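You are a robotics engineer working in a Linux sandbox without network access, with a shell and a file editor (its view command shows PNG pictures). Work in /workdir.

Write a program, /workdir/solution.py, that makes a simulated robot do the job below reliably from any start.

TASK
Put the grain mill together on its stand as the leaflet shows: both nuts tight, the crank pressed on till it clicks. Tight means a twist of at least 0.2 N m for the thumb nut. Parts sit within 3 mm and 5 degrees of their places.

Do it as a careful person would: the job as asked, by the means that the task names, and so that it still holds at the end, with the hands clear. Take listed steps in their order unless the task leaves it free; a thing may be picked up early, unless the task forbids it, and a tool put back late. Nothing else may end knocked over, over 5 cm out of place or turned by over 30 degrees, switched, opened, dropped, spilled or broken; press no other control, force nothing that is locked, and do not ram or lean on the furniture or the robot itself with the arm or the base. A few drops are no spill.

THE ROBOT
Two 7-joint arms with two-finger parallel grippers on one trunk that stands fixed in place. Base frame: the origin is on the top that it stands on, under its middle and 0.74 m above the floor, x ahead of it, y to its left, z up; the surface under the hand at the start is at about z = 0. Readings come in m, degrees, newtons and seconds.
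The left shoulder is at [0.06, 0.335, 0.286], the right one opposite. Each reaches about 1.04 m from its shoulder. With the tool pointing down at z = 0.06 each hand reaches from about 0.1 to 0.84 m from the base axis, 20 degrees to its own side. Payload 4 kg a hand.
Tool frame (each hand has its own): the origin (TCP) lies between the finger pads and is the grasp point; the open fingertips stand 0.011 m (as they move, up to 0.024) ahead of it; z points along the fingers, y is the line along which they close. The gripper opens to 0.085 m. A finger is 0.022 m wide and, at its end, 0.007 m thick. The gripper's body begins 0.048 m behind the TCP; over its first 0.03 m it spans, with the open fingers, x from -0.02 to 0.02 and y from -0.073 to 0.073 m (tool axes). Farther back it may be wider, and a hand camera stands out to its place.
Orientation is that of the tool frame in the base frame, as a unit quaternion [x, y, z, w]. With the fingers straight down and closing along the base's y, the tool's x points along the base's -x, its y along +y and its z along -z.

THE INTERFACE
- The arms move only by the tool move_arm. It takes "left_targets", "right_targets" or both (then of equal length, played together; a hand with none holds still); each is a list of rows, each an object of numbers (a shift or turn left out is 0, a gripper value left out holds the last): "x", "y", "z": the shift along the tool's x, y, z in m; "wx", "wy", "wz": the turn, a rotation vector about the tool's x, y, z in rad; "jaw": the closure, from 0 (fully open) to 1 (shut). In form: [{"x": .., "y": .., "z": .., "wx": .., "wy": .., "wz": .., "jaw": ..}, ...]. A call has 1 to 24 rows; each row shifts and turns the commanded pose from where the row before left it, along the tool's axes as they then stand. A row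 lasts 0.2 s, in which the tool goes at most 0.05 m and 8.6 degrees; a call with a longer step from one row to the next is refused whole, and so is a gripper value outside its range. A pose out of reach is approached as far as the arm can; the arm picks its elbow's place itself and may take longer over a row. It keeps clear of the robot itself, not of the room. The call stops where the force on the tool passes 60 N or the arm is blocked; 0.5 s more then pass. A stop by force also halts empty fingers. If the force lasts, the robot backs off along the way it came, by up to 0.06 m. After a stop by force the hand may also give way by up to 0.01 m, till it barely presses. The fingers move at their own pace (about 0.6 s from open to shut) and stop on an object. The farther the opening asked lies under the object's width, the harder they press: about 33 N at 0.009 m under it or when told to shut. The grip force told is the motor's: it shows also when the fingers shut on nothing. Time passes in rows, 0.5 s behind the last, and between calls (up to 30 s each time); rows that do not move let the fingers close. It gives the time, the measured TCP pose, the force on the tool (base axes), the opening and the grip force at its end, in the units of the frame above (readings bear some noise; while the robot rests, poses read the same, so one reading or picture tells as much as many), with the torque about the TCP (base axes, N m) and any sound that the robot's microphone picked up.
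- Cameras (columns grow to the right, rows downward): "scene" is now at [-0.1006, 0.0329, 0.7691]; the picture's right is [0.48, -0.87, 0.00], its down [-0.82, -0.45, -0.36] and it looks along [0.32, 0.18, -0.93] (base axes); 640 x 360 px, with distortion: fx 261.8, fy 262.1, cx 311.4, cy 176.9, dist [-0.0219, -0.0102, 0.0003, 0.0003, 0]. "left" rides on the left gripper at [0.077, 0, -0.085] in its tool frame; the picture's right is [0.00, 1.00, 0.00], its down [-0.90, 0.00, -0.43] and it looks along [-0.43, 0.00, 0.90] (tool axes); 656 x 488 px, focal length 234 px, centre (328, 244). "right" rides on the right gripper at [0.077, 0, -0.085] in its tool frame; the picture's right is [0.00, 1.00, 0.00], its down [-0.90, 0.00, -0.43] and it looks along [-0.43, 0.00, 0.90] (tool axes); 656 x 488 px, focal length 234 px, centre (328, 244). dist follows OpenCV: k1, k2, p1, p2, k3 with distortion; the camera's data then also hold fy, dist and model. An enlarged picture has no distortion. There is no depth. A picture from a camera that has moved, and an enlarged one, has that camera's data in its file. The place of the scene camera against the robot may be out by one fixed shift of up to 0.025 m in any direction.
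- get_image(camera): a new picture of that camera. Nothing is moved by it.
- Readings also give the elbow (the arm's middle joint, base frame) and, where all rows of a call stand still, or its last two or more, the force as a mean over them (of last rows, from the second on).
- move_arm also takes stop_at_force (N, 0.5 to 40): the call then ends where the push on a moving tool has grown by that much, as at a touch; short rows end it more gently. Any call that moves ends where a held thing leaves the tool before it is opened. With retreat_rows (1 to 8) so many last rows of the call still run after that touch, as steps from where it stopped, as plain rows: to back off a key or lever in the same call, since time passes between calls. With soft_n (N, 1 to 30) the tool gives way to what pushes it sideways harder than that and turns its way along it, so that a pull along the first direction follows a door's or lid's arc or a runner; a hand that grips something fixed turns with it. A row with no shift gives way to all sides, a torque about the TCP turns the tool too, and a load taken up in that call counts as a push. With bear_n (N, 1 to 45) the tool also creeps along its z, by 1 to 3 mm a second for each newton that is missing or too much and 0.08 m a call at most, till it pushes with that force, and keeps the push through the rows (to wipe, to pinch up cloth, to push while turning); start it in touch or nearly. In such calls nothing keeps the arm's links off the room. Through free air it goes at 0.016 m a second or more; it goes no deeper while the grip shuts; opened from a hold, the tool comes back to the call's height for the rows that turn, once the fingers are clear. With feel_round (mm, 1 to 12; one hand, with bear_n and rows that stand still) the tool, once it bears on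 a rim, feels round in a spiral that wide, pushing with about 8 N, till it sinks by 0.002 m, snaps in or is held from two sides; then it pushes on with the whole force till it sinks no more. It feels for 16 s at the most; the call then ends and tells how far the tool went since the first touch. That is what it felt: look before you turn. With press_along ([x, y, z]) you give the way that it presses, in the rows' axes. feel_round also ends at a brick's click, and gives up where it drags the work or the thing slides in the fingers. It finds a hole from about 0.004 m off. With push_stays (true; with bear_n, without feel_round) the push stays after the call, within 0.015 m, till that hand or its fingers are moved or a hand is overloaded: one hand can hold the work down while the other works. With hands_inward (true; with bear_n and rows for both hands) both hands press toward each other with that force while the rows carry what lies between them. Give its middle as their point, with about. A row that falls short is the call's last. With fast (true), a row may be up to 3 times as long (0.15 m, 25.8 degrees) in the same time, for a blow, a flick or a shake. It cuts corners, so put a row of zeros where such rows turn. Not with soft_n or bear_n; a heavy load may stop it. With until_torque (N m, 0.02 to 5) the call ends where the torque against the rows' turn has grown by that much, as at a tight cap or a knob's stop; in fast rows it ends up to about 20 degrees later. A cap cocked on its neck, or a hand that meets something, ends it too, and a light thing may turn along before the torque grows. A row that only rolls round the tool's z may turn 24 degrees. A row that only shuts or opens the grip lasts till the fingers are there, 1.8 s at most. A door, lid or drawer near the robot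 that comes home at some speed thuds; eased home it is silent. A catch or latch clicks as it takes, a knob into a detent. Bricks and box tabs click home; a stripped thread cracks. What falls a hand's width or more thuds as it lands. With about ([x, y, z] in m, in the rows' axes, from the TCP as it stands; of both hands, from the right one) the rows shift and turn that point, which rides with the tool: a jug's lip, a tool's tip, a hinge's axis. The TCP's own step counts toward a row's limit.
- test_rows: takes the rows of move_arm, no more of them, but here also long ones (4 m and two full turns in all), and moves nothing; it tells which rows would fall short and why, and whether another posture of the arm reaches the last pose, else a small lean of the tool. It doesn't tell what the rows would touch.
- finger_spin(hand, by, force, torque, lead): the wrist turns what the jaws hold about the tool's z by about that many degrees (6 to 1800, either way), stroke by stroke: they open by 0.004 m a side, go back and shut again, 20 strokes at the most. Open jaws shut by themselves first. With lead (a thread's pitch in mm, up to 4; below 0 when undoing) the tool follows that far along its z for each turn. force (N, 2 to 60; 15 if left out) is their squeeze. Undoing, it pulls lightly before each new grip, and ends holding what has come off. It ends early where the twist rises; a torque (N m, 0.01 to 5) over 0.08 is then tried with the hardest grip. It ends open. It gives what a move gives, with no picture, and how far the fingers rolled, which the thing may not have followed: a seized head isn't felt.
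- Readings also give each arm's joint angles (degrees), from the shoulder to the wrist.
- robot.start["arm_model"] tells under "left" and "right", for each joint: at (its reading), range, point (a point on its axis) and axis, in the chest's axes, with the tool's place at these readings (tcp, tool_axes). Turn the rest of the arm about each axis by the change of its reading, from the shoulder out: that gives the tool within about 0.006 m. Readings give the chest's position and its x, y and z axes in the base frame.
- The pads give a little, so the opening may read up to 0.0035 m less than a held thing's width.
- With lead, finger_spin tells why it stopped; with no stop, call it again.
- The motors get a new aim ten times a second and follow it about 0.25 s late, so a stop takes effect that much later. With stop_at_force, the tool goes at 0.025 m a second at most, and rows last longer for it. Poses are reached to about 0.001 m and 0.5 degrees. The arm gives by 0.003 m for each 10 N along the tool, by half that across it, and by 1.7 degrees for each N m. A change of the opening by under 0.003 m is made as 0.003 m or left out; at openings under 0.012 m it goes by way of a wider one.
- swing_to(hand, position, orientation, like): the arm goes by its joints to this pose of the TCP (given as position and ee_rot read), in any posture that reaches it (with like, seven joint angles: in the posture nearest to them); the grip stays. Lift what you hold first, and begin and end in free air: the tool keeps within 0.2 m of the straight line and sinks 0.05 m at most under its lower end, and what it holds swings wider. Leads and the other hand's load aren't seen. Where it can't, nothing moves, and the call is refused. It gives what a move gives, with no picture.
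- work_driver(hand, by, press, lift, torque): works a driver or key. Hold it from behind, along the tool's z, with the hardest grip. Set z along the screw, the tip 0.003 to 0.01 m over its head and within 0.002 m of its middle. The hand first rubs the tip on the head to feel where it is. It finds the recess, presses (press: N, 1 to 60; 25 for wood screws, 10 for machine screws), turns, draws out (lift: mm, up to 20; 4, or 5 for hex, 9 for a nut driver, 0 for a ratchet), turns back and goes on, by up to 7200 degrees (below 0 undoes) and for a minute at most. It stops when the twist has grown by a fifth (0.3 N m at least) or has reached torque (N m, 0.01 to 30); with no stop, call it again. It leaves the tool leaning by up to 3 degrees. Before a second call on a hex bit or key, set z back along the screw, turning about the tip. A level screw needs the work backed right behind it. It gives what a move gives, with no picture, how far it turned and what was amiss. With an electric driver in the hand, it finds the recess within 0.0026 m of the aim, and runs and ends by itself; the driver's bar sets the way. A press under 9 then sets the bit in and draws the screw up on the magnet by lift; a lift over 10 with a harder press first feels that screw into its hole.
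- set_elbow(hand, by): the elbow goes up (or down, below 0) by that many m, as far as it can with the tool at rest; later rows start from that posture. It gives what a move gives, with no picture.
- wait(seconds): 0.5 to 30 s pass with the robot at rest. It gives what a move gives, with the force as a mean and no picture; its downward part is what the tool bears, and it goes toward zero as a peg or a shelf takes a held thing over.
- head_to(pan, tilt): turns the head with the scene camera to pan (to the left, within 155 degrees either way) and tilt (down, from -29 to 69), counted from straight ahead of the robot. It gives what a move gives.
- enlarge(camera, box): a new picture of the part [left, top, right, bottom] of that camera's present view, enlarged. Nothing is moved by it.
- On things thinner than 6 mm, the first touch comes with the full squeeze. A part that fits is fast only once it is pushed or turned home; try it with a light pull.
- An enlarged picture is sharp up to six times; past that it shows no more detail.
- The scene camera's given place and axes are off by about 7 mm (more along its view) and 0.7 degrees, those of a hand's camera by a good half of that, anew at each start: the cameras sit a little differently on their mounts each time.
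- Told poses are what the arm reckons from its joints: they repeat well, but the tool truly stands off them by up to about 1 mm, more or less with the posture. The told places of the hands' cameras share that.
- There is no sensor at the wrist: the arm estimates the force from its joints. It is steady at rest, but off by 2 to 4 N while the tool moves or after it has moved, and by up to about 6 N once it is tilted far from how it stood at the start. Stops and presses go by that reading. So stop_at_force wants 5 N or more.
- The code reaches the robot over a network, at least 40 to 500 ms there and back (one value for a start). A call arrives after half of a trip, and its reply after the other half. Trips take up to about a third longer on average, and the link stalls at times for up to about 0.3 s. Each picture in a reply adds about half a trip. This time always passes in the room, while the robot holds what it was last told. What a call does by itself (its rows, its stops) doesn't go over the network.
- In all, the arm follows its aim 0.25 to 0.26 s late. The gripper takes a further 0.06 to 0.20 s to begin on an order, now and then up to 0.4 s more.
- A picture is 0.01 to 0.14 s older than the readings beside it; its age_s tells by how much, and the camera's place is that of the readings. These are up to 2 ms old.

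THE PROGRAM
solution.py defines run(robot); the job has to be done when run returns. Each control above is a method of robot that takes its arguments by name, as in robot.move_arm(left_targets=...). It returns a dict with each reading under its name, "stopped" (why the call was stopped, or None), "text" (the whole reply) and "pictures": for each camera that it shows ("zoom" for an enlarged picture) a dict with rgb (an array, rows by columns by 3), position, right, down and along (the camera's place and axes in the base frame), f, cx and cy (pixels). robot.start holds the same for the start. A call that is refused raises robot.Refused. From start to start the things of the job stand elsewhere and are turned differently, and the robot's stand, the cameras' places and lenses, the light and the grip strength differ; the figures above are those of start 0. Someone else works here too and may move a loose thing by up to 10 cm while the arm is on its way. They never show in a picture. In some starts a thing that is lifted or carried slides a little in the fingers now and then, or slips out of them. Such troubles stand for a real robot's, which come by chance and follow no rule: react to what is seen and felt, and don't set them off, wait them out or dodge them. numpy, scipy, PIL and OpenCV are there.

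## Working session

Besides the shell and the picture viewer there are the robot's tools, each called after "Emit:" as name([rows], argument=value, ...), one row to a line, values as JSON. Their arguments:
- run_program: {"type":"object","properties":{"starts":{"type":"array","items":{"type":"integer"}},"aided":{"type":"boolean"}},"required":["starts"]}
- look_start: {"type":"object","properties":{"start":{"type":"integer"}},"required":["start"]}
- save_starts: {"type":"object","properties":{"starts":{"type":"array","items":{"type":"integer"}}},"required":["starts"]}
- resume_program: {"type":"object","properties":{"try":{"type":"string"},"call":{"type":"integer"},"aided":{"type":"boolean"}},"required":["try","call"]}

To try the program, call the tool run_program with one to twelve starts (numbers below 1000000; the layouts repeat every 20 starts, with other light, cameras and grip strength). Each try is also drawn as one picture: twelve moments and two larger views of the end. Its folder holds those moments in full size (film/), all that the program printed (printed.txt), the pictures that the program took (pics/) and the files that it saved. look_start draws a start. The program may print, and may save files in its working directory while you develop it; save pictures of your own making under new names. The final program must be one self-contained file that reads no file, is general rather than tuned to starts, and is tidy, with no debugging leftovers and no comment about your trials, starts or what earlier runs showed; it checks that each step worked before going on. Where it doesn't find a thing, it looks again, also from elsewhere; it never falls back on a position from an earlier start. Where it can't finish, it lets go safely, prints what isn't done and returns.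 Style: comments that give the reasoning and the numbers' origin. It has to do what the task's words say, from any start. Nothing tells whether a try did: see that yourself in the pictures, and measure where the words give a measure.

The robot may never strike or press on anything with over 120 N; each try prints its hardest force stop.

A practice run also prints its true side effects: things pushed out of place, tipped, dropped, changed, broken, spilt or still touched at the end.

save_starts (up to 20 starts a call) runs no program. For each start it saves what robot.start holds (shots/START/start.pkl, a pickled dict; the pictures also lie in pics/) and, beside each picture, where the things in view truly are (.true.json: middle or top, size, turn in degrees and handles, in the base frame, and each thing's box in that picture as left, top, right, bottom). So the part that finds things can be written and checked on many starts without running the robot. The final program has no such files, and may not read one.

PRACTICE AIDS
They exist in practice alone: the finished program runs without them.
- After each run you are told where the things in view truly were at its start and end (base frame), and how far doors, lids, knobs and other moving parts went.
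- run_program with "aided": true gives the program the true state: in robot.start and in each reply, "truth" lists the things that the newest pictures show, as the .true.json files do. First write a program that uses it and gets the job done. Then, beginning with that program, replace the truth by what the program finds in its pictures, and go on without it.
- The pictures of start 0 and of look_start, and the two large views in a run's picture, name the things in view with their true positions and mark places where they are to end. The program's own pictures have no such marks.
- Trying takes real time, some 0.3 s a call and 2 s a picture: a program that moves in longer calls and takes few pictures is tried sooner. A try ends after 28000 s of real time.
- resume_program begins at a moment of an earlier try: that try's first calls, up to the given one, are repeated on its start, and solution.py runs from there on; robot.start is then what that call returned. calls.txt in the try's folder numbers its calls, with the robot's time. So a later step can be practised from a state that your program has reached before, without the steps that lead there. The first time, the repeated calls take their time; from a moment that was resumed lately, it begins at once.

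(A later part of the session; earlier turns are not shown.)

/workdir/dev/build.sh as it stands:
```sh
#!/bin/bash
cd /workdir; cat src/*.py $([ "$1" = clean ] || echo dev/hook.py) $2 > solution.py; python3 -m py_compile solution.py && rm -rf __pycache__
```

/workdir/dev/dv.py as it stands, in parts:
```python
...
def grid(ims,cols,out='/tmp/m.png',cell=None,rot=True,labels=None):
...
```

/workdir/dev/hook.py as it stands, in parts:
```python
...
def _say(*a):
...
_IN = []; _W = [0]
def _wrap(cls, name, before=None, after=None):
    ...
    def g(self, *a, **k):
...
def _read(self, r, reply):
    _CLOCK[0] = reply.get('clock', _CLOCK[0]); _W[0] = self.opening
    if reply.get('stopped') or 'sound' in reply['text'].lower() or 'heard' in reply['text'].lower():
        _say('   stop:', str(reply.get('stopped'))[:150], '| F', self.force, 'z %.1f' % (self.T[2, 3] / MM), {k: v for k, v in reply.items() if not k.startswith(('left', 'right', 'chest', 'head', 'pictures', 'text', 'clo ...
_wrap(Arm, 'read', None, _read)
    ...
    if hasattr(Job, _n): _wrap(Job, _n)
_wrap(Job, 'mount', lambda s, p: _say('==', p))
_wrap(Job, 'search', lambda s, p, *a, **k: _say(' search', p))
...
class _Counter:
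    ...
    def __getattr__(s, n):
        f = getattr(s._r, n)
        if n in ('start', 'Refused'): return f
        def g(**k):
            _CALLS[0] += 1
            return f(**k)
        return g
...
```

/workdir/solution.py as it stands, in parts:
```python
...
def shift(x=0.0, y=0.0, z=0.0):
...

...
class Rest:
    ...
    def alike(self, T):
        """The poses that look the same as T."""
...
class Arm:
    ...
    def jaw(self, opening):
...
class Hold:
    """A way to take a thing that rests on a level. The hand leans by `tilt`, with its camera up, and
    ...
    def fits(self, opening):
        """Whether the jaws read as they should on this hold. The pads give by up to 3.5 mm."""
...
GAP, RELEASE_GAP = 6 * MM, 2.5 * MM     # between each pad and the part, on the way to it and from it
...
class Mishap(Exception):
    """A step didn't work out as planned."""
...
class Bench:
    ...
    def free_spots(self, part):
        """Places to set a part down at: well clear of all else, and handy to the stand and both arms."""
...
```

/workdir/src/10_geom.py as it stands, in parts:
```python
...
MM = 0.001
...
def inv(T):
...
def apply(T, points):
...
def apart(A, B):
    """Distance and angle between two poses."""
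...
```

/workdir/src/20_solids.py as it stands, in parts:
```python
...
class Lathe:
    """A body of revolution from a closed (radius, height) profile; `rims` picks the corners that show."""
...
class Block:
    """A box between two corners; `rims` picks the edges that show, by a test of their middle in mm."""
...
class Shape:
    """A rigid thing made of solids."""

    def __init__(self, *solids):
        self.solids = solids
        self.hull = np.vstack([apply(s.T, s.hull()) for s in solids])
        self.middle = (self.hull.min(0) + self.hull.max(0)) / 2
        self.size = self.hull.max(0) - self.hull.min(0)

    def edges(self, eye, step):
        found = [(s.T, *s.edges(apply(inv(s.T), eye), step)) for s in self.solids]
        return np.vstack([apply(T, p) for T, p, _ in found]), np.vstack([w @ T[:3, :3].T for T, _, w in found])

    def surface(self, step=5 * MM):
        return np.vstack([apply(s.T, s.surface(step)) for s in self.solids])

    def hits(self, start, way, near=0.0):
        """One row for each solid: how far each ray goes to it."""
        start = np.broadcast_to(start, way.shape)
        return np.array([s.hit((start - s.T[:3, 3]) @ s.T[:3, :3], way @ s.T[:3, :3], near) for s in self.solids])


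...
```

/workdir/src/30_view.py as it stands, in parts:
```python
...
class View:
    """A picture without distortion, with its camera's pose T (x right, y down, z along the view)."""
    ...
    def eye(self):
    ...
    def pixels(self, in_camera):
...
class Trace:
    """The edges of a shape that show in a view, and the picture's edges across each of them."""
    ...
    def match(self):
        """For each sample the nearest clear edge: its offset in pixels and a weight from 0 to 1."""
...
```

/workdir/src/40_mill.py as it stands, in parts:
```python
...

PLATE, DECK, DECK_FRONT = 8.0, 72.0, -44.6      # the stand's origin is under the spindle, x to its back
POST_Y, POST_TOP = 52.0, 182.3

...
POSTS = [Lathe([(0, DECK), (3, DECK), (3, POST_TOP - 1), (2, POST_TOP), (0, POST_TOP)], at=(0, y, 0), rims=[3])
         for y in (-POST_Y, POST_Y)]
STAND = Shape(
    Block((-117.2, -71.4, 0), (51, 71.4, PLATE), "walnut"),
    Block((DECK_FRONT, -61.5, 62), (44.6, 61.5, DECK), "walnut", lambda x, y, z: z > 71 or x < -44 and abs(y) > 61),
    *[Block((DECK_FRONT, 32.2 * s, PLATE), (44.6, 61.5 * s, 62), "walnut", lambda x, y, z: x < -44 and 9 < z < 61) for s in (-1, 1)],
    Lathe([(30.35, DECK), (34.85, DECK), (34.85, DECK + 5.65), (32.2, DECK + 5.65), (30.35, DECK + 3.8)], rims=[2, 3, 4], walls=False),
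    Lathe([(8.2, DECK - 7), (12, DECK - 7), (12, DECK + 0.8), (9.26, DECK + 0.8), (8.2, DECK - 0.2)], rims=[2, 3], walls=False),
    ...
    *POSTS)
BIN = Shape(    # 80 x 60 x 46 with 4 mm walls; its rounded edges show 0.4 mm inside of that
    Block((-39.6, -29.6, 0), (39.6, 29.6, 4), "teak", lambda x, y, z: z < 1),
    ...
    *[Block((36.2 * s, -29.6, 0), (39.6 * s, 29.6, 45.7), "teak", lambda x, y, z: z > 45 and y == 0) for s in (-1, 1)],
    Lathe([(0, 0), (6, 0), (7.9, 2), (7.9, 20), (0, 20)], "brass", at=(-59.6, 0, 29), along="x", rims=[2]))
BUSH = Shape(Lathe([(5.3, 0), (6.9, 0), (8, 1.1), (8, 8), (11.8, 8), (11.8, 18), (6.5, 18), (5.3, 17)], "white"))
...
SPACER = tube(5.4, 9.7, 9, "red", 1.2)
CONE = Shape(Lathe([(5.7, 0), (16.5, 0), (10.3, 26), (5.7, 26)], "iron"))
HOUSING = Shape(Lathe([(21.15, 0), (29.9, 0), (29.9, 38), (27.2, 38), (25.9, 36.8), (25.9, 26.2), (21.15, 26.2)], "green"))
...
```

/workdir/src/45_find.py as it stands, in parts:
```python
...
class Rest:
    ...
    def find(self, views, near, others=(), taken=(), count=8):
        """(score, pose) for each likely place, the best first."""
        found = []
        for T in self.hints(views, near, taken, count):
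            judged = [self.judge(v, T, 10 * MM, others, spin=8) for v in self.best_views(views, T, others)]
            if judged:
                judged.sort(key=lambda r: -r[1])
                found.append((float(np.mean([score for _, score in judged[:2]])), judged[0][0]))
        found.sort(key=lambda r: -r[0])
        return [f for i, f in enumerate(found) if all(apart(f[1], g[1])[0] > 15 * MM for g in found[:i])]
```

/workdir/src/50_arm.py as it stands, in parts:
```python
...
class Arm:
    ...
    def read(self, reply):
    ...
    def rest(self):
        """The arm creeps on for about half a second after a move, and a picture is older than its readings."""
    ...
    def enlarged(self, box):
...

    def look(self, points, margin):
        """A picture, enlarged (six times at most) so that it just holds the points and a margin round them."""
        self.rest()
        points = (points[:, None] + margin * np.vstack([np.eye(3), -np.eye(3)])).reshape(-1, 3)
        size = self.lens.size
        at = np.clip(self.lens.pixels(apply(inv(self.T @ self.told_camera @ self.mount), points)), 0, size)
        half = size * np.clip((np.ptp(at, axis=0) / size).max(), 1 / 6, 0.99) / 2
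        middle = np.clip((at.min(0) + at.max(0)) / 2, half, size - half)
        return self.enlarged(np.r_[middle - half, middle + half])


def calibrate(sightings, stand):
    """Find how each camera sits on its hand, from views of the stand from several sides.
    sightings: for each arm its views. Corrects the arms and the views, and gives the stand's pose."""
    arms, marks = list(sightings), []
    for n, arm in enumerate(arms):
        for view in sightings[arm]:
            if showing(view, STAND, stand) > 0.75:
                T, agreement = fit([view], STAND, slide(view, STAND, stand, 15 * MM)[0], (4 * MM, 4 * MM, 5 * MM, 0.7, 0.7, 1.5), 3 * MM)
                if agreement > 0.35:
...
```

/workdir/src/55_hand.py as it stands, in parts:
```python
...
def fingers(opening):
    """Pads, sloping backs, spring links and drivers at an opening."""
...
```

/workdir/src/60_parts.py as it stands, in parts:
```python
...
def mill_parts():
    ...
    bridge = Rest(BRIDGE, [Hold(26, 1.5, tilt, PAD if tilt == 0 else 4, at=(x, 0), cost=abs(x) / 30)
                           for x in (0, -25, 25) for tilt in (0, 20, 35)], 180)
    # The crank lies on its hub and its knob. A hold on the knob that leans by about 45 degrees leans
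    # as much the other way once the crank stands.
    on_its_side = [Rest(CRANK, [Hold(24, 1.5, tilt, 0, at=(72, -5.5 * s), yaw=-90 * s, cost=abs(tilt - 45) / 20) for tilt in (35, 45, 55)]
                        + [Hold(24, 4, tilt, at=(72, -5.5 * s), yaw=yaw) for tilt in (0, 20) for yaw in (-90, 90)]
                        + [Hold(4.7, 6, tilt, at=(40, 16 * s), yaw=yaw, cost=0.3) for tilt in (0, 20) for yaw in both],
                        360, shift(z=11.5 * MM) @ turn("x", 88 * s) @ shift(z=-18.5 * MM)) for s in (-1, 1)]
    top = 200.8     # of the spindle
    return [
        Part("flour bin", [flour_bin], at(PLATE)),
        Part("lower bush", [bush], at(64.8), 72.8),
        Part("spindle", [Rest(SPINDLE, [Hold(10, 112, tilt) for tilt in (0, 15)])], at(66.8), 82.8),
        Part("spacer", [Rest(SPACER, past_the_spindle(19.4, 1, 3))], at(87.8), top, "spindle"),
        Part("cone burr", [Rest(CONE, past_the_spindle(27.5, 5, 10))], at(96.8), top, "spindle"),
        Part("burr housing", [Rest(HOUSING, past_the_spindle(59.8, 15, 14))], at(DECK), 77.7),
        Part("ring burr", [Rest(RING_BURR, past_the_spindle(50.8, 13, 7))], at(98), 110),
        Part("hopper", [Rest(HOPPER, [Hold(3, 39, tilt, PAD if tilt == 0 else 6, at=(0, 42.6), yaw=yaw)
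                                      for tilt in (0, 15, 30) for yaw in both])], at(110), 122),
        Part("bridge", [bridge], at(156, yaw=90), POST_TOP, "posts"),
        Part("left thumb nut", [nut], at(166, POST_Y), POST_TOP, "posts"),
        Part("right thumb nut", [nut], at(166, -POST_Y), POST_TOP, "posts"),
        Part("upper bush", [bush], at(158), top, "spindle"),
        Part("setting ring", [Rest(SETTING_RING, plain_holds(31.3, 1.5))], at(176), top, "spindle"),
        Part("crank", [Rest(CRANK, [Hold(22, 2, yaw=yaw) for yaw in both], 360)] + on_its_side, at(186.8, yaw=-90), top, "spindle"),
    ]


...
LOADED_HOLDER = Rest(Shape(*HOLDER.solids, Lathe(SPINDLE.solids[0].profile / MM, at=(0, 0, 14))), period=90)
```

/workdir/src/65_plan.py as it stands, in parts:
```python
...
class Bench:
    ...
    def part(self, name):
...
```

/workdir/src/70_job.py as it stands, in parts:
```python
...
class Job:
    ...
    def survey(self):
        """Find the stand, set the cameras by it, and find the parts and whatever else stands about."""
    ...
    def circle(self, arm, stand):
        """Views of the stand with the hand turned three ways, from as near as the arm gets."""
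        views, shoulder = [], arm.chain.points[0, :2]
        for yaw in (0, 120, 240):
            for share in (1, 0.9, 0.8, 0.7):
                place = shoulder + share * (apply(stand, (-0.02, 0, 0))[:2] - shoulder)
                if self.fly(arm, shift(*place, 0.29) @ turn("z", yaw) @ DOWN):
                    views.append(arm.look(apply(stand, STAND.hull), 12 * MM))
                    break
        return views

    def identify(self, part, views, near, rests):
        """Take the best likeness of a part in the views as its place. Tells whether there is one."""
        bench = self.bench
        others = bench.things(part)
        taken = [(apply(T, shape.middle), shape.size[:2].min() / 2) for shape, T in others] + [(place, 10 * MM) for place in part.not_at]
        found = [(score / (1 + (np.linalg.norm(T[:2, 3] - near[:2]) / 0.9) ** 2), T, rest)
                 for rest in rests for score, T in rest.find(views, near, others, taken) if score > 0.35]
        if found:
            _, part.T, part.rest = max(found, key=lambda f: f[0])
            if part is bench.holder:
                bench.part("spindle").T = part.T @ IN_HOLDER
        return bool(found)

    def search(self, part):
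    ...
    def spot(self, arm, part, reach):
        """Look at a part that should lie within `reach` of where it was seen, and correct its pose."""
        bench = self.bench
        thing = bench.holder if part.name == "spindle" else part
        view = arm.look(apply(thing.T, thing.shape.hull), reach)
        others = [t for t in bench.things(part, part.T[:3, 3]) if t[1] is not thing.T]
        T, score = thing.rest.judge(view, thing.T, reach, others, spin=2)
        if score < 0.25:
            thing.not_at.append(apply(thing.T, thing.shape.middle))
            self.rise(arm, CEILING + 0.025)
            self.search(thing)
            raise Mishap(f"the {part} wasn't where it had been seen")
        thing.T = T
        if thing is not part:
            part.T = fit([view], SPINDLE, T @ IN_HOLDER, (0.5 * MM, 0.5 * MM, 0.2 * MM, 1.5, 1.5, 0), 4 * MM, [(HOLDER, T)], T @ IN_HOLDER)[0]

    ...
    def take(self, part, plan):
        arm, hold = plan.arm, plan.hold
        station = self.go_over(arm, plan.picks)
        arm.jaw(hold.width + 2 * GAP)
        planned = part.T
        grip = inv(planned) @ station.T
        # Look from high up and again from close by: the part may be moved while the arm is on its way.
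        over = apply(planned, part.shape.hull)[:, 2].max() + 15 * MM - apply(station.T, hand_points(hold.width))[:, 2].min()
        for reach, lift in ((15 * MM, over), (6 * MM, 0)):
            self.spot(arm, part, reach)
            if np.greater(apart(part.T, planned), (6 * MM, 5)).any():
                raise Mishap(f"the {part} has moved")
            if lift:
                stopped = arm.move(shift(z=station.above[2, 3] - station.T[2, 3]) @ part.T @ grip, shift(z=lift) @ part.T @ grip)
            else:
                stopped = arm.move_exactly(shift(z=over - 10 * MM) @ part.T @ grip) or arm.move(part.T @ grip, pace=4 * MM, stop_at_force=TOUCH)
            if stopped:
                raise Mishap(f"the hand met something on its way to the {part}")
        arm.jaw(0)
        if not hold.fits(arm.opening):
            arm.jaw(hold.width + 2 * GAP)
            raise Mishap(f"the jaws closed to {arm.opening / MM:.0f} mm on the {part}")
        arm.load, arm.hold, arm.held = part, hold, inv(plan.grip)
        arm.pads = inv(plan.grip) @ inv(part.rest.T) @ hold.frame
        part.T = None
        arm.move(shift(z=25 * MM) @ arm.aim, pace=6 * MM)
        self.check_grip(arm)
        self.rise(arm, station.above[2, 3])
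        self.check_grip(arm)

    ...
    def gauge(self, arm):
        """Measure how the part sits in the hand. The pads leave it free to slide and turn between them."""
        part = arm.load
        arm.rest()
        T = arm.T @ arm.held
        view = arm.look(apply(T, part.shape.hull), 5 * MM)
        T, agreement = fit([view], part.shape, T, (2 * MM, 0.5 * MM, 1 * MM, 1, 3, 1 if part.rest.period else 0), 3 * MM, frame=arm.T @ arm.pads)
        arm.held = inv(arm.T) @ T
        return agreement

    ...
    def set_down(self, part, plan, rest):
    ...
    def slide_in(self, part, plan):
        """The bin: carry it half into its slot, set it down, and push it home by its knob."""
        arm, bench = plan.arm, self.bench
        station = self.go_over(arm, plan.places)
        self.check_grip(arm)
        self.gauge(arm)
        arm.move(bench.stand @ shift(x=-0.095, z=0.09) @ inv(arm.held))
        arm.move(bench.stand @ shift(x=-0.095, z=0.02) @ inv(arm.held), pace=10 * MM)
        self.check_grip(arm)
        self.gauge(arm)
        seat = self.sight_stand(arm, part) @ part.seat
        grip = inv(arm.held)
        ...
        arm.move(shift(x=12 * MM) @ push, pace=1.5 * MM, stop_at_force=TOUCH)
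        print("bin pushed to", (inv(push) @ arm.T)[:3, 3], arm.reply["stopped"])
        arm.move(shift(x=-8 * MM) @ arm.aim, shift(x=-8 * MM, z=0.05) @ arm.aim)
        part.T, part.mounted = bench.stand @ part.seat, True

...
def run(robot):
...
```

```bash
cd /workdir && wc -l src/* | tail -12; cut -c1-210 runs/011_start0/dev.txt
```

```text
   74 src/10_geom.py
  141 src/20_solids.py
  239 src/30_view.py
   50 src/40_mill.py
  105 src/45_find.py
  216 src/50_arm.py
  131 src/55_hand.py
   73 src/60_parts.py
  132 src/65_plan.py
  363 src/70_job.py
 1524 total
[ 58   202]  identify spindle holder (array([ 428. , -195.3,   73.9]), 0)
[ 58   202]  identify hopper (array([434.3, 307.9,  22.9]), 0)
[ 58   202]  identify flour bin (array([142.9, 196.6,  22.8]), 0)
[ 58   202]  identify burr housing (array([308. , 397.1,  18.8]), 0)
[ 58   202]  identify crank (array([429. , -83.5,  11.4]), 2)
[ 58   202]  identify ring burr (array([169.4, -15.9,  11.9]), 0)
[ 58   202]  identify bridge (array([297.5, 162.1,   5. ]), 0)
[ 58   202]  identify cone burr (array([467.1, 106.3,  13. ]), 0)
[ 58   202]  identify lower bush (array([ 185. , -128.7,    9. ]), 0)
[ 58   202]  identify upper bush (array([ 107.8, -153.5,    9. ]), 0)
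[ 58   202]  identify setting ring (array([ 314.7, -221.6,    5. ]), 0)
[ 58   202]  identify left thumb nut (array([ 244.6, -125. ,    7. ]), 0)
[ 58   202]  identify right thumb nut (array([ 244.7, -125. ,    7. ]), 0)
[ 58   202]  identify spacer (array([244.3,  24.3,   4.5]), 0)
[ 58   202] stand [380.6  50.1   0.6] -0.13 ['[-5.3 -2.3  8.2] [-0.1  0.  -0.2]', '[ 0.2 -1.6 -0.3] [-0.3  0.   0.1]']
[ 58   202] == flour bin
[ 58   202]  route right tilt 15 pick 0.9 place 1.5 
[ 64   243]    judge [-2.6  0.7  0.7] [0.  0.  0.3] 0.38 v001
[ 67   246]    judge [ 4.7 -4.2  0. ] [ 0.   0.  -1.5] 0.04 v002
[ 68   249]  search flour bin
[ 77   275]  identify flour bin (array([163.6, 247.2,  22.8]), 0)
[ 77   275] MISHAP in take the flour bin wasn't where it had been seen
[ 77   275]  route right tilt 0 pick 1.0 place 3.2 
[ 83   303]    judge [-2.2  0.8  0.5] [ 0.   0.  -0.1] 0.30 v003
[ 86   306]    judge [-0.   0.1 -0.9] [0.  0.  0.2] 0.31 v004
[ 93   316]  taken, opening 60.0
[ 97   320]    fit gauge [-0.3  0.2 -1.1] [-0.   0.9  0.2] 0.40 v005
[101   325]    fit gauge [-0.2 -0.   0. ] [0.2 0.  0. ] 0.40 v006
[102   325]    fit sight_stand [-1.  -0.3 -1.3] [-0. -0.  0.] 0.88 v007
[115   347]    stop: stopped in row 11 (right hand): the force on the tool changed by as much as was asked; the commanded pose now lies on the row's line, as far along as  | F [-1.1 -1.8 -0.3] z 50.9 {}
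[116   348] == lower bush
[116   348]  route left tilt 0 pick 0.5 place 1.3 
[123   365]    judge [ 1.1 -1.3  0.2] [0. 0. 0.] 0.66 v008
[126   369]    judge [ 0.2 -0.8 -0.6] [0. 0. 0.] 0.43 v009
[132   378]  taken, opening 23.2
[136   381]    fit gauge [ 0.4  0.  -0.4] [-0.8 -0.8  0. ] 0.50 v010
[141   390]    fit gauge [-0.6  0.4 -0.3] [0.8 1.1 0. ] 0.46 v011
[142   390]    fit sight_stand [ 1.1 -0.2 -0.5] [-0. -0.  0.] 0.69 v012
[147   396]  lowered to 3.0
[148   412]  pressed (20,) {'feel_round': 3} z 98.9 [ 2.4  0.2 -0.9]
[151   416] == spindle
[151   416]  route right tilt 0 pick 0.6 place 1.0 
[157   433]    judge [-0.5 -1.  -0.5] [0. 0. 0.] 0.60 v013
[157   433]    fit spot [-0.1 -0.1 -0. ] [-0.1  0.1  0. ] 0.66 v014
[160   437]    judge [ 0.4  0.2 -1.4] [0. 0. 0.] 0.59 v015
[160   437]    fit spot [-0.  -0.1 -0. ] [-0.1  0.1  0. ] 0.77 v016
[166   445]  taken, opening 9.7
[170   449]    fit gauge [-0.   0.4  0.2] [ 0.1 -0.2  0. ] 0.73 v017
[175   457]    fit gauge [ 0.2 -0.1  0.3] [-0.   0.1 -0. ] 0.66 v018
[176   457]    fit sight_stand [-0.4 -0.2 -0.4] [ 0.  0. -0.] 0.78 v019
[181   464]  lowered to -1.4
[184   468] == spacer
[184   468]  route right tilt 35 pick 1.5 place 2.3 
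[189   477]    judge [-0.2  0.2  0. ] [0. 0. 0.] 0.74 v020
[192   481]    judge [ 0.4 -0.3  0.3] [0. 0. 0.] 0.65 v021
[199   490]  taken, opening 19.6
[203   493]    fit gauge [-0.1  0.2  0.9] [0.6 0.8 0. ] 0.60 v022
[207   496]    fit gauge [-0.1 -0.1  0.8] [-0.1 -0.1 -0. ] 0.58 v023
[208   496]    fit sight_stand [ 0.3 -0.4 -0. ] [-0.  -0.   0.1] 0.73 v024
[209   496]    fit sight_guide [0.4 0.4 0.1] [ 0.  -0.1  0. ] 0.83 v025
[214   505]    stop: stopped in row 7 (right hand): the force on the tool changed by as much as was asked; the commanded pose now lies on the row's line, as far along as t | F [ 0.4 -1.4 -1.6] z 148.6 {}
[214   505]  lowered to 34.8
[215   509]    stop: stopped in row 10 (right hand): it sank and bears again, or is held from two sides; the commanded pose is now the measured one | F [-0.2 -3.1 -0.2] z 115.8 {'the right tool went since the f
[215   509]  pressed (20,) {'feel_round': 3} z 115.8 [-0.2 -3.1 -0.2]
[218   513] == cone burr
[218   513]  route left tilt 40 pick 1.6 place 2.7 
[224   535]    judge [ 0.1 -0.1 -0. ] [0. 0. 0.] 0.28 v026
[227   538]    judge [ 0.1 -0.6 -0.7] [0. 0. 0.] 0.19 v027
[228   541]  search cone burr
[236   549]  identify cone burr (array([467.5, 107.4,  13. ]), 0)
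[236   549] MISHAP in take the cone burr wasn't where it had been seen
[236   549]  route left tilt 35 pick 1.2 place 2.8 
[241   556]    judge [-0.1 -1.   0. ] [0. 0. 0.] 0.30 v028
[244   560]    judge [ 0.2 -0.6  0.1] [0. 0. 0.] 0.14 v029
[245   562]  search cone burr
[253   571]  identify cone burr (array([467.5, 107.5,  13. ]), 0)
[253   571] MISHAP in take the cone burr wasn't where it had been seen
[253   571]  route left tilt 35 pick 1.2 place 2.8 
[258   578]    judge [-0.2 -1.2  0. ] [0. 0. 0.] 0.30 v030
[261   582]    judge [ 0.2 -0.8  0.2] [0. 0. 0.] 0.14 v031
[262   584]  search cone burr
[270   592]  identify cone burr (array([467.3, 107.5,  13. ]), 0)
[270   592] MISHAP in take the cone burr wasn't where it had been seen
[270   592]  route left tilt 40 pick 1.6 place 2.7 
[275   599]    judge [ 0.3 -1.2 -0. ] [0. 0. 0.] 0.29 v032
[278   603]    judge [-0.1 -0.3 -0.5] [0. 0. 0.] 0.19 v033
[279   605]  search cone burr
[287   614]  identify cone burr (array([467.2, 107.3,  13. ]), 0)
[287   614] MISHAP in take the cone burr wasn't where it had been seen
[287   614]  route left tilt 40 pick 1.6 place 2.7 
[292   620]    judge [ 0.2 -1.2  0. ] [0. 0. 0.] 0.30 v034
[295   624]    judge [-0.3 -0.3 -0.5] [0. 0. 0.] 0.17 v035
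[296   627]  search cone burr
[304   636]  identify cone burr (array([467.4, 107.5,  13. ]), 0)
[304   636] MISHAP in take the cone burr wasn't where it had been seen
[304   636]  route left tilt 40 pick 1.6 place 2.7 
[309   644]    judge [ 0.1 -1.6 -0. ] [0. 0. 0.] 0.30 v036
[312   647]    judge [-0.  -0.1 -0.6] [0. 0. 0.] 0.19 v037
[313   650]  search cone burr
[321   658]  identify cone burr (array([467.3, 108. ,  13. ]), 0)
[321   658] MISHAP in take the cone burr wasn't where it had been seen
```

```bash
cd /workdir && export OMP_NUM_THREADS=1 && cat > dev/dumps.py <<'E'
exec(open('/workdir/dev/dv.py').read())
def load(run,n):
    d=pickle.load(open(glob.glob(f'/workdir/runs/{run}*/v{int(n):03d}.pkl')[0] if n is not None else run,'rb'))
    pic=dict(d['pic']); pic['rgb']=cv2.imdecode(pic['rgb'],1)
    v=View(pic,None,d['bench']); v.T=d['camT']
    if d['tool'] is not None: v.covers=[(fingers(d['opening']),d['tool'])]
    d['view']=v; d['name']=d['shape']
    d['shape']=globals()[d['shape']] if d['shape'] else (LOADED_HOLDER.shape if d['tag']=='judge' else Shape(*POSTS))
    d['others']=[(globals()[s],T) for s,T in d['others']]
    return d
def draw(d,plain=False):
    v=d['view']; im=(255*(v.rgb/255.)**0.7).astype(np.uint8)
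    if not plain:
        tr=Trace(v,d['shape'],d['T'],2,d['others'],spacing=9); o,w=tr.match()
        for p,oo,ww in zip(tr.at,o,w):
            cv2.circle(im,tuple(np.round(p*4).astype(int)),7,(0,255,0) if abs(oo)<1.3 and ww>0.3 else (255,0,255),-1,cv2.LINE_AA,2)
    return im
if __name__=='__main__':
    ims=[];L=[];run=None
    for a in sys.argv[1:]:
        if '_' in a: run=a+'/' if False else a; continue
        d=pickle.load(open(f'/workdir/runs/{run}/v{int(a.rstrip("p")):03d}.pkl','rb')); d=load(f'/workdir/runs/{run}/v{int(a.rstrip("p")):03d}.pkl',None)
        ims.append(draw(d,a.endswith('p'))); L.append(f"{run[-7:]} {a} {d['tag']} {d['score']:.2f}")
    n=len(ims); grid(ims,min(n,3 if n<=6 else 4),cell=(440,330) if n<=6 else (340,253),rot=False,labels=L)
E
python3 dev/dumps.py 011_start0 27p 27 26 4 5 9
```

```text
(no output)
```

View /tmp/m.png

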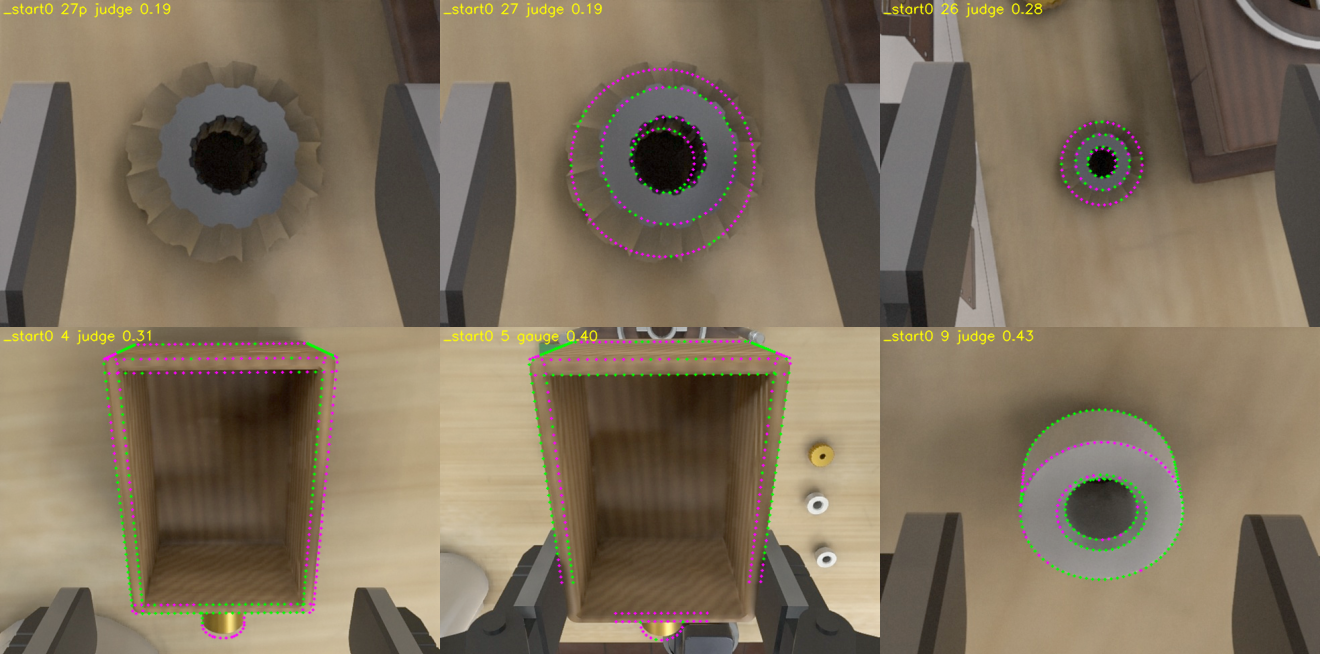

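```bash
cd /workdir && export OMP_NUM_THREADS=1 && cat > dev/ed.py <<'E'
def ed(f,*pairs):
    p='/workdir/src/'+f if '/' not in f else '/workdir/'+f; s=open(p).read()
    for a,b in zip(pairs[::2],pairs[1::2]):
        if isinstance(a,tuple):
            i=s.index(a[0]); j=s.index(a[1],i) if a[1] else len(s); s=s[:i]+b+s[j:]
        else:
            assert s.count(a)==1,(s.count(a),a); s=s.replace(a,b)
    open(p,'w').write(s)
E
python3 - <<'E'
import sys; sys.path.insert(0,'dev'); from ed import ed
ed('20_solids.py','''    """A rigid thing made of solids."""

    def __init__(self, *solids):
        self.solids = solids
''','''    """A rigid thing made of solids. rough: the size (mm) of the detail that they leave out."""

    def __init__(self, *solids, rough=0.1):
        self.solids, self.rough = solids, rough * MM
''')
ed('40_mill.py','PLATE, DECK, DECK_FRONT = 8.0, 72.0, -44.6 ','PLATE, DECK, DECK_FRONT = 10.0, 74.0, -44.6',
'52.0, 182.3','52.0, 183.5',
('STAND = Shape(','BIN = Shape('),'''STAND = Shape(    # the rounded edges of its wood show 0.8 mm under its faces
    Block((-117.2, -71.4, 0), (51, 71.4, PLATE - 0.8), "walnut"),
    Block((DECK_FRONT, -61.5, 63.2), (44.6, 61.5, DECK - 0.8), "walnut", lambda x, y, z: z > 72 or x < -44 and abs(y) > 61),
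    *[Block((DECK_FRONT, 32.2 * s, PLATE - 0.8), (44.6, 61.5 * s, 63.2), "walnut", lambda x, y, z: x < -44 and 10 < z < 62) for s in (-1, 1)],
    Lathe([(30.35, 73), (34.85, 73), (34.85, DECK + 4.9), (32.2, DECK + 4.9), (30.35, DECK + 3)], rims=[2, 3, 4], walls=False),
    Lathe([(8.2, DECK - 8), (12, DECK - 8), (12, DECK), (9.26, DECK), (8.2, DECK - 1)], rims=[2, 3], walls=False),
    *[circle(4.1, x, y, PLATE + 1.2) for x in (-61.9, -103.7) for y in (-59.8, 59.8)],
    *POSTS)
''',
'''along="x", rims=[2]))''','''along="x", rims=[2]), rough=0.55)''',
'''(5.7, 26)], "iron"))''','''(5.7, 26)], "iron"), rough=0.45)''')
ed('60_parts.py','top = 200.8 ','top = 202   ','at(64.8), 72.8','at(66), DECK','at(66.8), 82.8','at(68), 84','at(87.8)','at(89)','at(96.8)','at(98)',
'at(DECK), 77.7','at(DECK), 79','at(98), 110','at(100), 112','at(110), 122','at(112), 124','at(156, ','at(158, ','at(166, POST','at(168, POST','at(166, -POST','at(168, -POST',
'at(158), top','at(160), top','at(176)','at(178)','at(186.8,','at(188,')
ed('50_arm.py',('    def look(self','def calibrate'),'''    def look(self, points, margin, rough=0.1 * MM):
        """A picture, enlarged so that it just holds the points and a margin round them: six times at
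        most, and no more than makes a detail of the size `rough` about a pixel wide."""
        self.rest()
        points = (points[:, None] + margin * np.vstack([np.eye(3), -np.eye(3)])).reshape(-1, 3)
        points, size = apply(inv(self.T @ self.told_camera @ self.mount), points), self.lens.size
        at = np.clip(self.lens.pixels(points), 0, size)
        share = max((np.ptp(at, axis=0) / size).max(), 1 / 6, rough * self.lens.f / points[:, 2].mean() / 1.3)
        half = size * min(share, 0.99) / 2
        middle = np.clip((at.min(0) + at.max(0)) / 2, half, size - half)
        return self.enlarged(np.r_[middle - half, middle + half])

    def look_at(self, shape, T, margin):
        return self.look(apply(T, shape.hull), margin, shape.rough)


''')
ed('70_job.py','arm.look(apply(stand, STAND.hull), 12 * MM)','arm.look_at(STAND, stand, 12 * MM)',
'arm.look(apply(thing.T, thing.shape.hull), reach)','arm.look_at(thing.shape, thing.T, reach)',
'arm.look(apply(T, part.shape.hull), 5 * MM)','arm.look_at(part.shape, T, 5 * MM)',
('        taken = [(apply(T, shape.middle)','        if found:'),'''        taken = [(apply(T, shape.middle), shape.size[:2].min() / 2) for shape, T in others]

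        def merit(score, T):
            # The parts lie together, and a place that has failed a close look counts less each time.
            place = apply(T, part.shape.middle)
            return score / (1 + (np.linalg.norm(place - near) / 0.9) ** 2) * 0.6 ** sum(np.linalg.norm(place - p) < 8 * MM for p in part.not_at)

        found = [(merit(score, T), T, rest) for rest in rests for score, T in rest.find(views, near, others, taken) if score > 0.35]
''',
'''        print("bin pushed to", (inv(push) @ arm.T)[:3, 3], arm.reply["stopped"])
''','''        print("bin pushed to", (inv(push) @ arm.T)[:3, 3] / MM, bool(arm.reply["stopped"]))
''')
ed('45_find.py','''        return [f for i, f in enumerate(found) if all(apart(f[1], g[1])[0] > 15 * MM for g in found[:i])]
''','''        return [(score, T) for score, T in found
                if all(np.linalg.norm((apply(T, self.shape.middle) - place)[:2]) > radius for place, radius in taken)]
''')
ed('dev/hook.py',"_wrap(Job, 'mount',","""def _moved(self, r, *goals, **how):
    if 'lower' in _IN or 'slide_in' == _IN[-2:][0] and 'stop_at_force' in how: _say('     moved: off goal', (self.T[:3, 3] - goals[-1][:3, 3]) / MM, 'F', self.force, 'STOP' if r else '')
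_wrap(Arm, 'move', None, _moved)
_wrap(Job, 'mount',""", "str(reply.get('stopped'))[:150]","str(reply.get('stopped'))[:75]")
E
dev/build.sh
```

```text
(no output)
```

Emit:
run_program(starts=[0])

```text
start 0: the program ran to its end; ended at 616 s after 281 calls; force stops 0; side effects: none; picture: runs/012_start0/film.png
truly, at the start (base frame, m): flour bin middle [0.141, 0.197, 0.023], turned -94.0 degrees; bush middle [0.184, -0.13, 0.009], turned -147.0 degrees; spindle middle [0.428, -0.196, 0.081], turned -81.0 degrees; spacer middle [0.243, 0.024, 0.005], turned 146.0 degrees; cone burr middle [0.466, 0.107, 0.013], turned 19.0 degrees; burr housing middle [0.306, 0.397, 0.019], turned 127.0 degrees; ring burr middle [0.168, -0.016, 0.012], turned 163.0 degrees; hopper middle [0.433, 0.307, 0.023], turned -106.0 degrees; bridge middle [0.296, 0.163, 0.005], turned -6.0 degrees; bush middle [0.107, -0.155, 0.009], turned -170.0 degrees; setting ring middle [0.315, -0.223, 0.005], turned 7.0 degrees; thumb nut middle [0.477, 0.028, 0.007], turned -168.0 degrees; thumb nut middle [0.244, -0.126, 0.007], turned 91.0 degrees; crank middle [0.429, -0.084, 0.012], turned -120.0 degrees; spindle holder middle [0.428, -0.196, 0.015], turned -81.0 degrees; grain mill leaflet middle [0.613, 0.031, 0.133], turned -89.0 degrees
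truly, at the end (base frame, m): flour bin middle [0.37, 0.05, 0.033], turned -90.0 degrees; bush middle [0.38, 0.05, 0.075], turned -113.0 degrees; spindle middle [0.38, 0.05, 0.135], turned -50.0 degrees; spacer middle [0.381, 0.05, 0.094], turned 146.0 degrees; cone burr middle [0.453, 0.116, 0.013], turned 40.0 degrees; burr housing middle [0.306, 0.397, 0.019], turned 127.0 degrees; ring burr middle [0.168, -0.016, 0.012], turned 163.0 degrees; hopper middle [0.433, 0.307, 0.023], turned -106.0 degrees; bridge middle [0.296, 0.163, 0.005], turned -6.0 degrees; bush middle [0.107, -0.155, 0.009], turned -170.0 degrees; setting ring middle [0.315, -0.223, 0.005], turned 7.0 degrees; thumb nut middle [0.477, 0.028, 0.007], turned -168.0 degrees; thumb nut middle [0.244, -0.126, 0.007], turned 91.0 degrees; crank middle [0.429, -0.084, 0.012], turned -120.0 degrees; long bolt middle [0.265, 0.495, 0.083], turned -90.0 degrees; long bolt middle [0.31, 0.495, 0.083], turned -90.0 degrees
bin pushed to [-0.3  0.6  0.8] True
Trying anew: the jaws closed to 40 mm on the cone burr.
Trying anew: the cone burr wasn't where it had been seen.
Trying anew: the jaws closed to 40 mm on the cone burr.
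Trying anew: the cone burr has moved.
Trying anew: the jaws closed to 40 mm on the cone burr.
Trying anew: the cone burr wasn't where it had been seen.
Not done: the cone burr isn't on.
```

```bash
cd /workdir && export OMP_NUM_THREADS=1 && sed -n '15,200p' runs/012_start0/dev.txt | cut -c1-170 | grep -v "stop: stopped in row .* the force on" | head -75; ls runs/012_start0/pics | tail -3; ls runs/012_start0/film
```

```text
[ 58   202] stand [380.6  50.1  -0.2] -0.14 ['[-5.2 -1.9  7.9] [-0.1  0.  -0.2]', '[ 0.2 -1.6 -0.9] [-0.3  0.   0.1]']
[ 58   202] == flour bin
[ 58   202]  route right tilt 15 pick 0.9 place 1.5 
[ 64   240]    judge [-2.1  1.1  0.1] [0.  0.  0.1] 0.35 v001
[ 67   244]    judge [-0.7 -0.4 -0.3] [ 0.  0. -0.] 0.44 v002
[ 74   254]  taken, opening 60.0
[ 78   257]    fit gauge [0.3 0.2 0.4] [ 0.1  0.3 -0.4] 0.51 v003
[ 82   262]    fit gauge [ 0.5 -0.   0.2] [ 0.1 -0.6  0. ] 0.52 v004
[ 83   262]    fit sight_stand [-0.3 -0.2 -0.9] [-0. -0.  0.] 0.82 v005
[ 87   269]      moved: off goal [-0.6 -0.2 -0.2] F [-0.2 -1.5 -1.4] 
[ 88   270]      moved: off goal [-0.4  0.8  1.2] F [-0.9 -2.1  1.9] 
[ 94   279]      moved: off goal [-0.2  0.2 -0.6] F [ 0.6 -0.9 -0.4] 
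[ 95   281]      moved: off goal [-0.4  0.5 -1.1] F [ 0.  -1.2 -0.4] 
[ 96   284]      moved: off goal [-12.3  -0.6  -0.8] F [-1.5 -0.9  0.3] STOP
[ 97   285] == lower bush
[ 97   285]  route left tilt 0 pick 0.5 place 1.3 
[104   302]    judge [ 1.  -1.1  0.2] [0. 0. 0.] 0.68 v006
[107   306]    judge [ 0.4 -0.9 -0.1] [0. 0. 0.] 0.43 v007
[114   315]  taken, opening 23.2
[118   318]    fit gauge [-0.2  0.4  0.1] [-0.2 -0.9 -0. ] 0.48 v008
[123   327]    fit gauge [ 0.3 -0.4 -0.5] [ 0.2 -0.2 -0. ] 0.48 v009
[124   327]    fit sight_stand [ 1.  -0.4 -0.7] [-0.  -0.   0.1] 0.68 v010
[128   332]      moved: off goal [ 0.6 -0.4  0.7] F [ 0.8 -1.5  2.8] 
[129   333]      moved: off goal [ 0.7 -0.6  5.6] F [ 1.6 -1.9  1.2] STOP
[129   333]  lowered to 2.6
[130   350]  pressed (20,) {'feel_round': 3} z 98.8 [-4.2 -9.3 10.6]
[133   355] == spindle
[133   355]  route right tilt 0 pick 0.6 place 1.0 
[139   372]    judge [-0.5 -0.8 -0.4] [0.  0.  0.2] 0.63 v011
[139   372]    fit spot [-0.  -0.1 -0. ] [-0.1  0.1 -0. ] 0.68 v012
[142   375]    judge [ 0.   0.2 -1.2] [0. 0. 0.] 0.59 v013
[142   375]    fit spot [-0.  -0.1 -0. ] [-0.1  0.1 -0. ] 0.74 v014
[148   384]  taken, opening 9.7
[152   387]    fit gauge [0.1 0.5 0.9] [ 0.1 -0.3  0. ] 0.73 v015
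[157   396]    fit gauge [0.4 0.  0.3] [-0.   0.1 -0. ] 0.69 v016
[158   396]    fit sight_stand [-0.2  0.2 -0.3] [ 0.  0. -0.] 0.77 v017
[162   401]      moved: off goal [-0.1  0.7  2.6] F [ 0.4 -0.9  2.4] 
[163   403]      moved: off goal [0.2 0.8 1.9] F [ 0.3 -1.5  2.6] 
[163   403]  lowered to -1.1
[166   407] == spacer
[166   407]  route right tilt 40 pick 2.0 place 2.3 
[171   417]    judge [-0.1 -0.   0. ] [0. 0. 0.] 0.73 v018
[174   421]    judge [ 0.3 -0.2 -0. ] [0. 0. 0.] 0.58 v019
[181   430]  taken, opening 20.0
[185   432]    fit gauge [-0.2  0.2  0.4] [-0.1  0.2  0. ] 0.58 v020
[189   435]    fit gauge [ 0.  -0.1  1.9] [-0.   0.7  0. ] 0.60 v021
[190   435]    fit sight_stand [ 0.3 -0.2  0.1] [-0.  -0.   0.2] 0.74 v022
[191   435]    fit sight_guide [0.6 0.6 0. ] [ 0. -0.  0.] 0.85 v023
[195   441]      moved: off goal [ 0.3 -0.3 -0.8] F [-0.5 -3.3 -0.4] 
[196   443]      moved: off goal [ 1.4  0.  -1. ] F [-1.  -2.5 -1.7] 
[197   446]      moved: off goal [ 0.6  0.8 -0.7] F [-0.8 -2.6 -2.3] 
[198   448]      moved: off goal [0.9 0.2 4.6] F [ 0.2 -1.5 -1.5] STOP
[198   448]  lowered to 1.6
[201   452] == cone burr
[201   452]  route left tilt 40 pick 1.6 place 2.7 
[207   474]    judge [ 0.5 -0.2  0. ] [0. 0. 0.] 0.34 v024
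[210   478]    judge [-0.4 -0.7 -0. ] [0. 0. 0.] 0.34 v025
[215   484]    stop: stopped in row 1 (left hand): the held thing left the tool; the commanded p | F [0.5 0.6 1. ] z 30.3 {}
[216   485] MISHAP in take the jaws closed to 40 mm on the cone burr
[216   485]  route left tilt 40 pick 1.6 place 2.7 
[222   491]    judge [  3.7 -15.5   0. ] [0. 0. 0.] 0.12 v026
[222   491]  search cone burr
[230   499]  identify cone burr (array([466.6,  83.1,  13. ]), 0)
[230   499] MISHAP in take the cone burr wasn't where it had been seen
[230   499]  route right tilt 35 pick 3.5 place 1.6 
[236   530]    judge [-1.2  0.5  0. ] [0. 0. 0.] 0.36 v027
[239   534]    judge [-0.3  0.8 -0. ] [0. 0. 0.] 0.35 v028
[245   541] MISHAP in take the jaws closed to 40 mm on the cone burr
[245   541]  route right tilt 35 pick 2.6 place 1.6 
[251   548]    judge [-2.6 13.7  0. ] [0. 0. 0.] 0.36 v029
[251   548] MISHAP in take the cone burr has moved
[251   548]  route right tilt 35 pick 2.6 place 1.6 
[256   551]    judge [-0.1  0.3  0. ] [0. 0. 0.] 0.36 v030
[259   555]    judge [-0.5  0.3  0. ] [0. 0. 0.] 0.31 v031
[264   561]    stop: stopped in row 1 (right hand): the held thing left the tool; the commanded  | F [ 1.4  1.3 -0.8] z 38.6 {}
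308_zoom.png
312_zoom.json
312_zoom.png
00_0s.png
01_36s.png
02_76s.png
03_115s.png
04_154s.png
05_201s.png
06_257s.png
07_305s.png
08_370s.png
09_437s.png
10_528s.png
11_616s.png
```

```bash
cd /workdir && export OMP_NUM_THREADS=1 && grep -n -A4 -i "cone" runs/007_start0/printed.txt | cut -c1-150 | head -12; python3 - <<'E'
import sys; sys.path.insert(0,'dev'); from ed import ed
ed('dev/hook.py',"_wrap(Job, 'mount', lambda s, p: _say('==', p))","""import base64, zlib
_RESUME = None
def _mounting(job, p):
    _say('==', p); b = job.bench
    st = dict(job.robot.start); st['pictures'] = {n: dict(st['pictures'][n], rgb=np.zeros((488, 656, 3), np.uint8)) for n in ('left', 'right')}
    state = dict(start=st, arms=[(a.mount, a.white, a.aim) for a in job.arms], stand=b.stand, relief=b.relief.astype(np.float16), calls=_CALLS[0],
                 parts=[(q.T, q.rests.index(q.rest), q.mounted) for q in b.parts + [b.holder]])
    open(f'state{_CALLS[0]}.bin', 'wb').write(zlib.compress(pickle.dumps(state)))
_wrap(Job, 'mount', _mounting)
_mount, _survey = Job.mount, Job.survey
def _mount2(job, p):
    if not p.mounted: return _mount(job, p)
def _survey2(job):
    if not _RESUME: return _survey(job)
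    s, b = _RESUME, job.bench
    for a, (m, w, aim) in zip(job.arms, s['arms']):
        a.read(job.robot._r.start); a.mount, a.white, a.aim = m, w, aim
    b.stand, b.relief = s['stand'], s['relief'].astype(np.float32); _CALLS[0] = s['calls']
    for q, (T, r, m) in zip(b.parts + [b.holder], s['parts']): q.T, q.rest, q.mounted = T, q.rests[r], m
Job.mount, Job.survey = _mount2, _survey2""",
"""        if n in ('start', 'Refused'): return f
""","""        if n == 'start' and _RESUME: return _RESUME['start']
        if n in ('start', 'Refused'): return f
""")
ed('70_job.py','''        if not hold.fits(arm.opening):
            arm.jaw(hold.width + 2 * GAP)
            raise Mishap(f"the jaws closed to {arm.opening / MM:.0f} mm on the {part}")
''','''        if not hold.fits(arm.opening):
            closed_to = arm.opening
            arm.jaw(hold.width + 2 * GAP)
            raise Mishap(f"the jaws closed to {closed_to / MM:.0f} mm on the {part}")
''')
E
cat > dev/resume.sh <<'E'
#!/bin/bash
# resume.sh RUN CALL [extra]
cd /workdir; dev/build.sh dev $3
echo "_RESUME = pickle.loads(zlib.decompress(base64.b64decode('$(base64 -w0 runs/$1/state$2.bin)')))" >> solution.py
E
chmod +x dev/resume.sh
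cat > dev/e8.py <<'E'
def _run(robot):
    job = Job(robot); job.survey(); b = job.bench; p = b.part('cone burr'); _mounting(job, p)
    p.rest.holds = [Hold(33, 1.0)]
    Hold.fits = lambda s, o: o > 0.015
    spot = np.array([0.25, -0.05])
    for w, low, tilt, aside in ((33, 1, 0, 11), (33, 1, 40, 2), (33, 1, 40, 0), (32, 1, 40, 4), (29, 8, 40, 0), (29, 8, 40, 2), (31, 1, 40, 7), (29, 8, 0, 11)):
        p.rest.holds = [Hold(w, low, tilt, aside)]
        _say('== hold', w, low, tilt, aside)
        for k in range(3):
            try:
                plan = b.plan(p, p.rest, p.rest.alike(p.T), p.rest.alike(shift(*next(b.free_spots(p)))))
                job.take(p, plan); job.set_down(p, plan, p.rest); break
            except Mishap as e:
                if 'closed' in str(e) or 'slipped' in str(e): break
E
dev/build.sh dev dev/e8.py
```

```text
87:cone stopped in row 3 (left hand): the force on the tool changed by as much as was asked; the commanded pose now lies on the row's line, as far alo
88-  grip 0.0 26.0 [-1.6  0.7  1.4]
89-stopped in row 5 (left hand): the force on the tool passed its limit at 71 N (the readings are from after the stop); the commanded pose is now the 
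90-swing left [0.33 0.06 0.36] [45.  9.  0. 86. -0. 84. 45.] [33.] -> [46.  9.  1. 86.  0. 84. 45.] None
91-  carried 0.0 0.0 [ 1.4 -1.8 -0.4]
```

Emit:
run_program(starts=[0])

```text
start 0: the program ran to its end; ended at 711 s after 296 calls; force stops 0; side effects: none; picture: runs/013_start0/film.png
truly, at the start (base frame, m): flour bin middle [0.141, 0.197, 0.023], turned -94.0 degrees; bush middle [0.184, -0.13, 0.009], turned -147.0 degrees; spindle middle [0.428, -0.196, 0.081], turned -81.0 degrees; spacer middle [0.243, 0.024, 0.005], turned 146.0 degrees; cone burr middle [0.466, 0.107, 0.013], turned 19.0 degrees; burr housing middle [0.306, 0.397, 0.019], turned 127.0 degrees; ring burr middle [0.168, -0.016, 0.012], turned 163.0 degrees; hopper middle [0.433, 0.307, 0.023], turned -106.0 degrees; bridge middle [0.296, 0.163, 0.005], turned -6.0 degrees; bush middle [0.107, -0.155, 0.009], turned -170.0 degrees; setting ring middle [0.315, -0.223, 0.005], turned 7.0 degrees; thumb nut middle [0.477, 0.028, 0.007], turned -168.0 degrees; thumb nut middle [0.244, -0.126, 0.007], turned 91.0 degrees; crank middle [0.429, -0.084, 0.012], turned -120.0 degrees; spindle holder middle [0.428, -0.196, 0.015], turned -81.0 degrees; grain mill leaflet middle [0.613, 0.031, 0.133], turned -89.0 degrees
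truly, at the end (base frame, m): flour bin middle [0.141, 0.197, 0.023], turned -94.0 degrees; bush middle [0.184, -0.13, 0.009], turned -147.0 degrees; spindle middle [0.428, -0.196, 0.081], turned -81.0 degrees; spacer middle [0.243, 0.024, 0.005], turned 146.0 degrees; cone burr middle [0.188, 0.086, 0.013], turned 52.0 degrees; burr housing middle [0.306, 0.397, 0.019], turned 127.0 degrees; ring burr middle [0.168, -0.016, 0.012], turned 163.0 degrees; hopper middle [0.433, 0.307, 0.023], turned -106.0 degrees; bridge middle [0.296, 0.163, 0.005], turned -6.0 degrees; bush middle [0.107, -0.155, 0.009], turned -170.0 degrees; setting ring middle [0.315, -0.223, 0.005], turned 7.0 degrees; thumb nut middle [0.477, 0.028, 0.007], turned -168.0 degrees; thumb nut middle [0.244, -0.126, 0.007], turned 91.0 degrees; crank middle [0.429, -0.084, 0.012], turned -120.0 degrees; sieve frame middle [0.265, -0.505, 0.02], turned -90.0 degrees; sifter pan middle [0.35, -0.63, 0.018], turned -90.0 degrees
```

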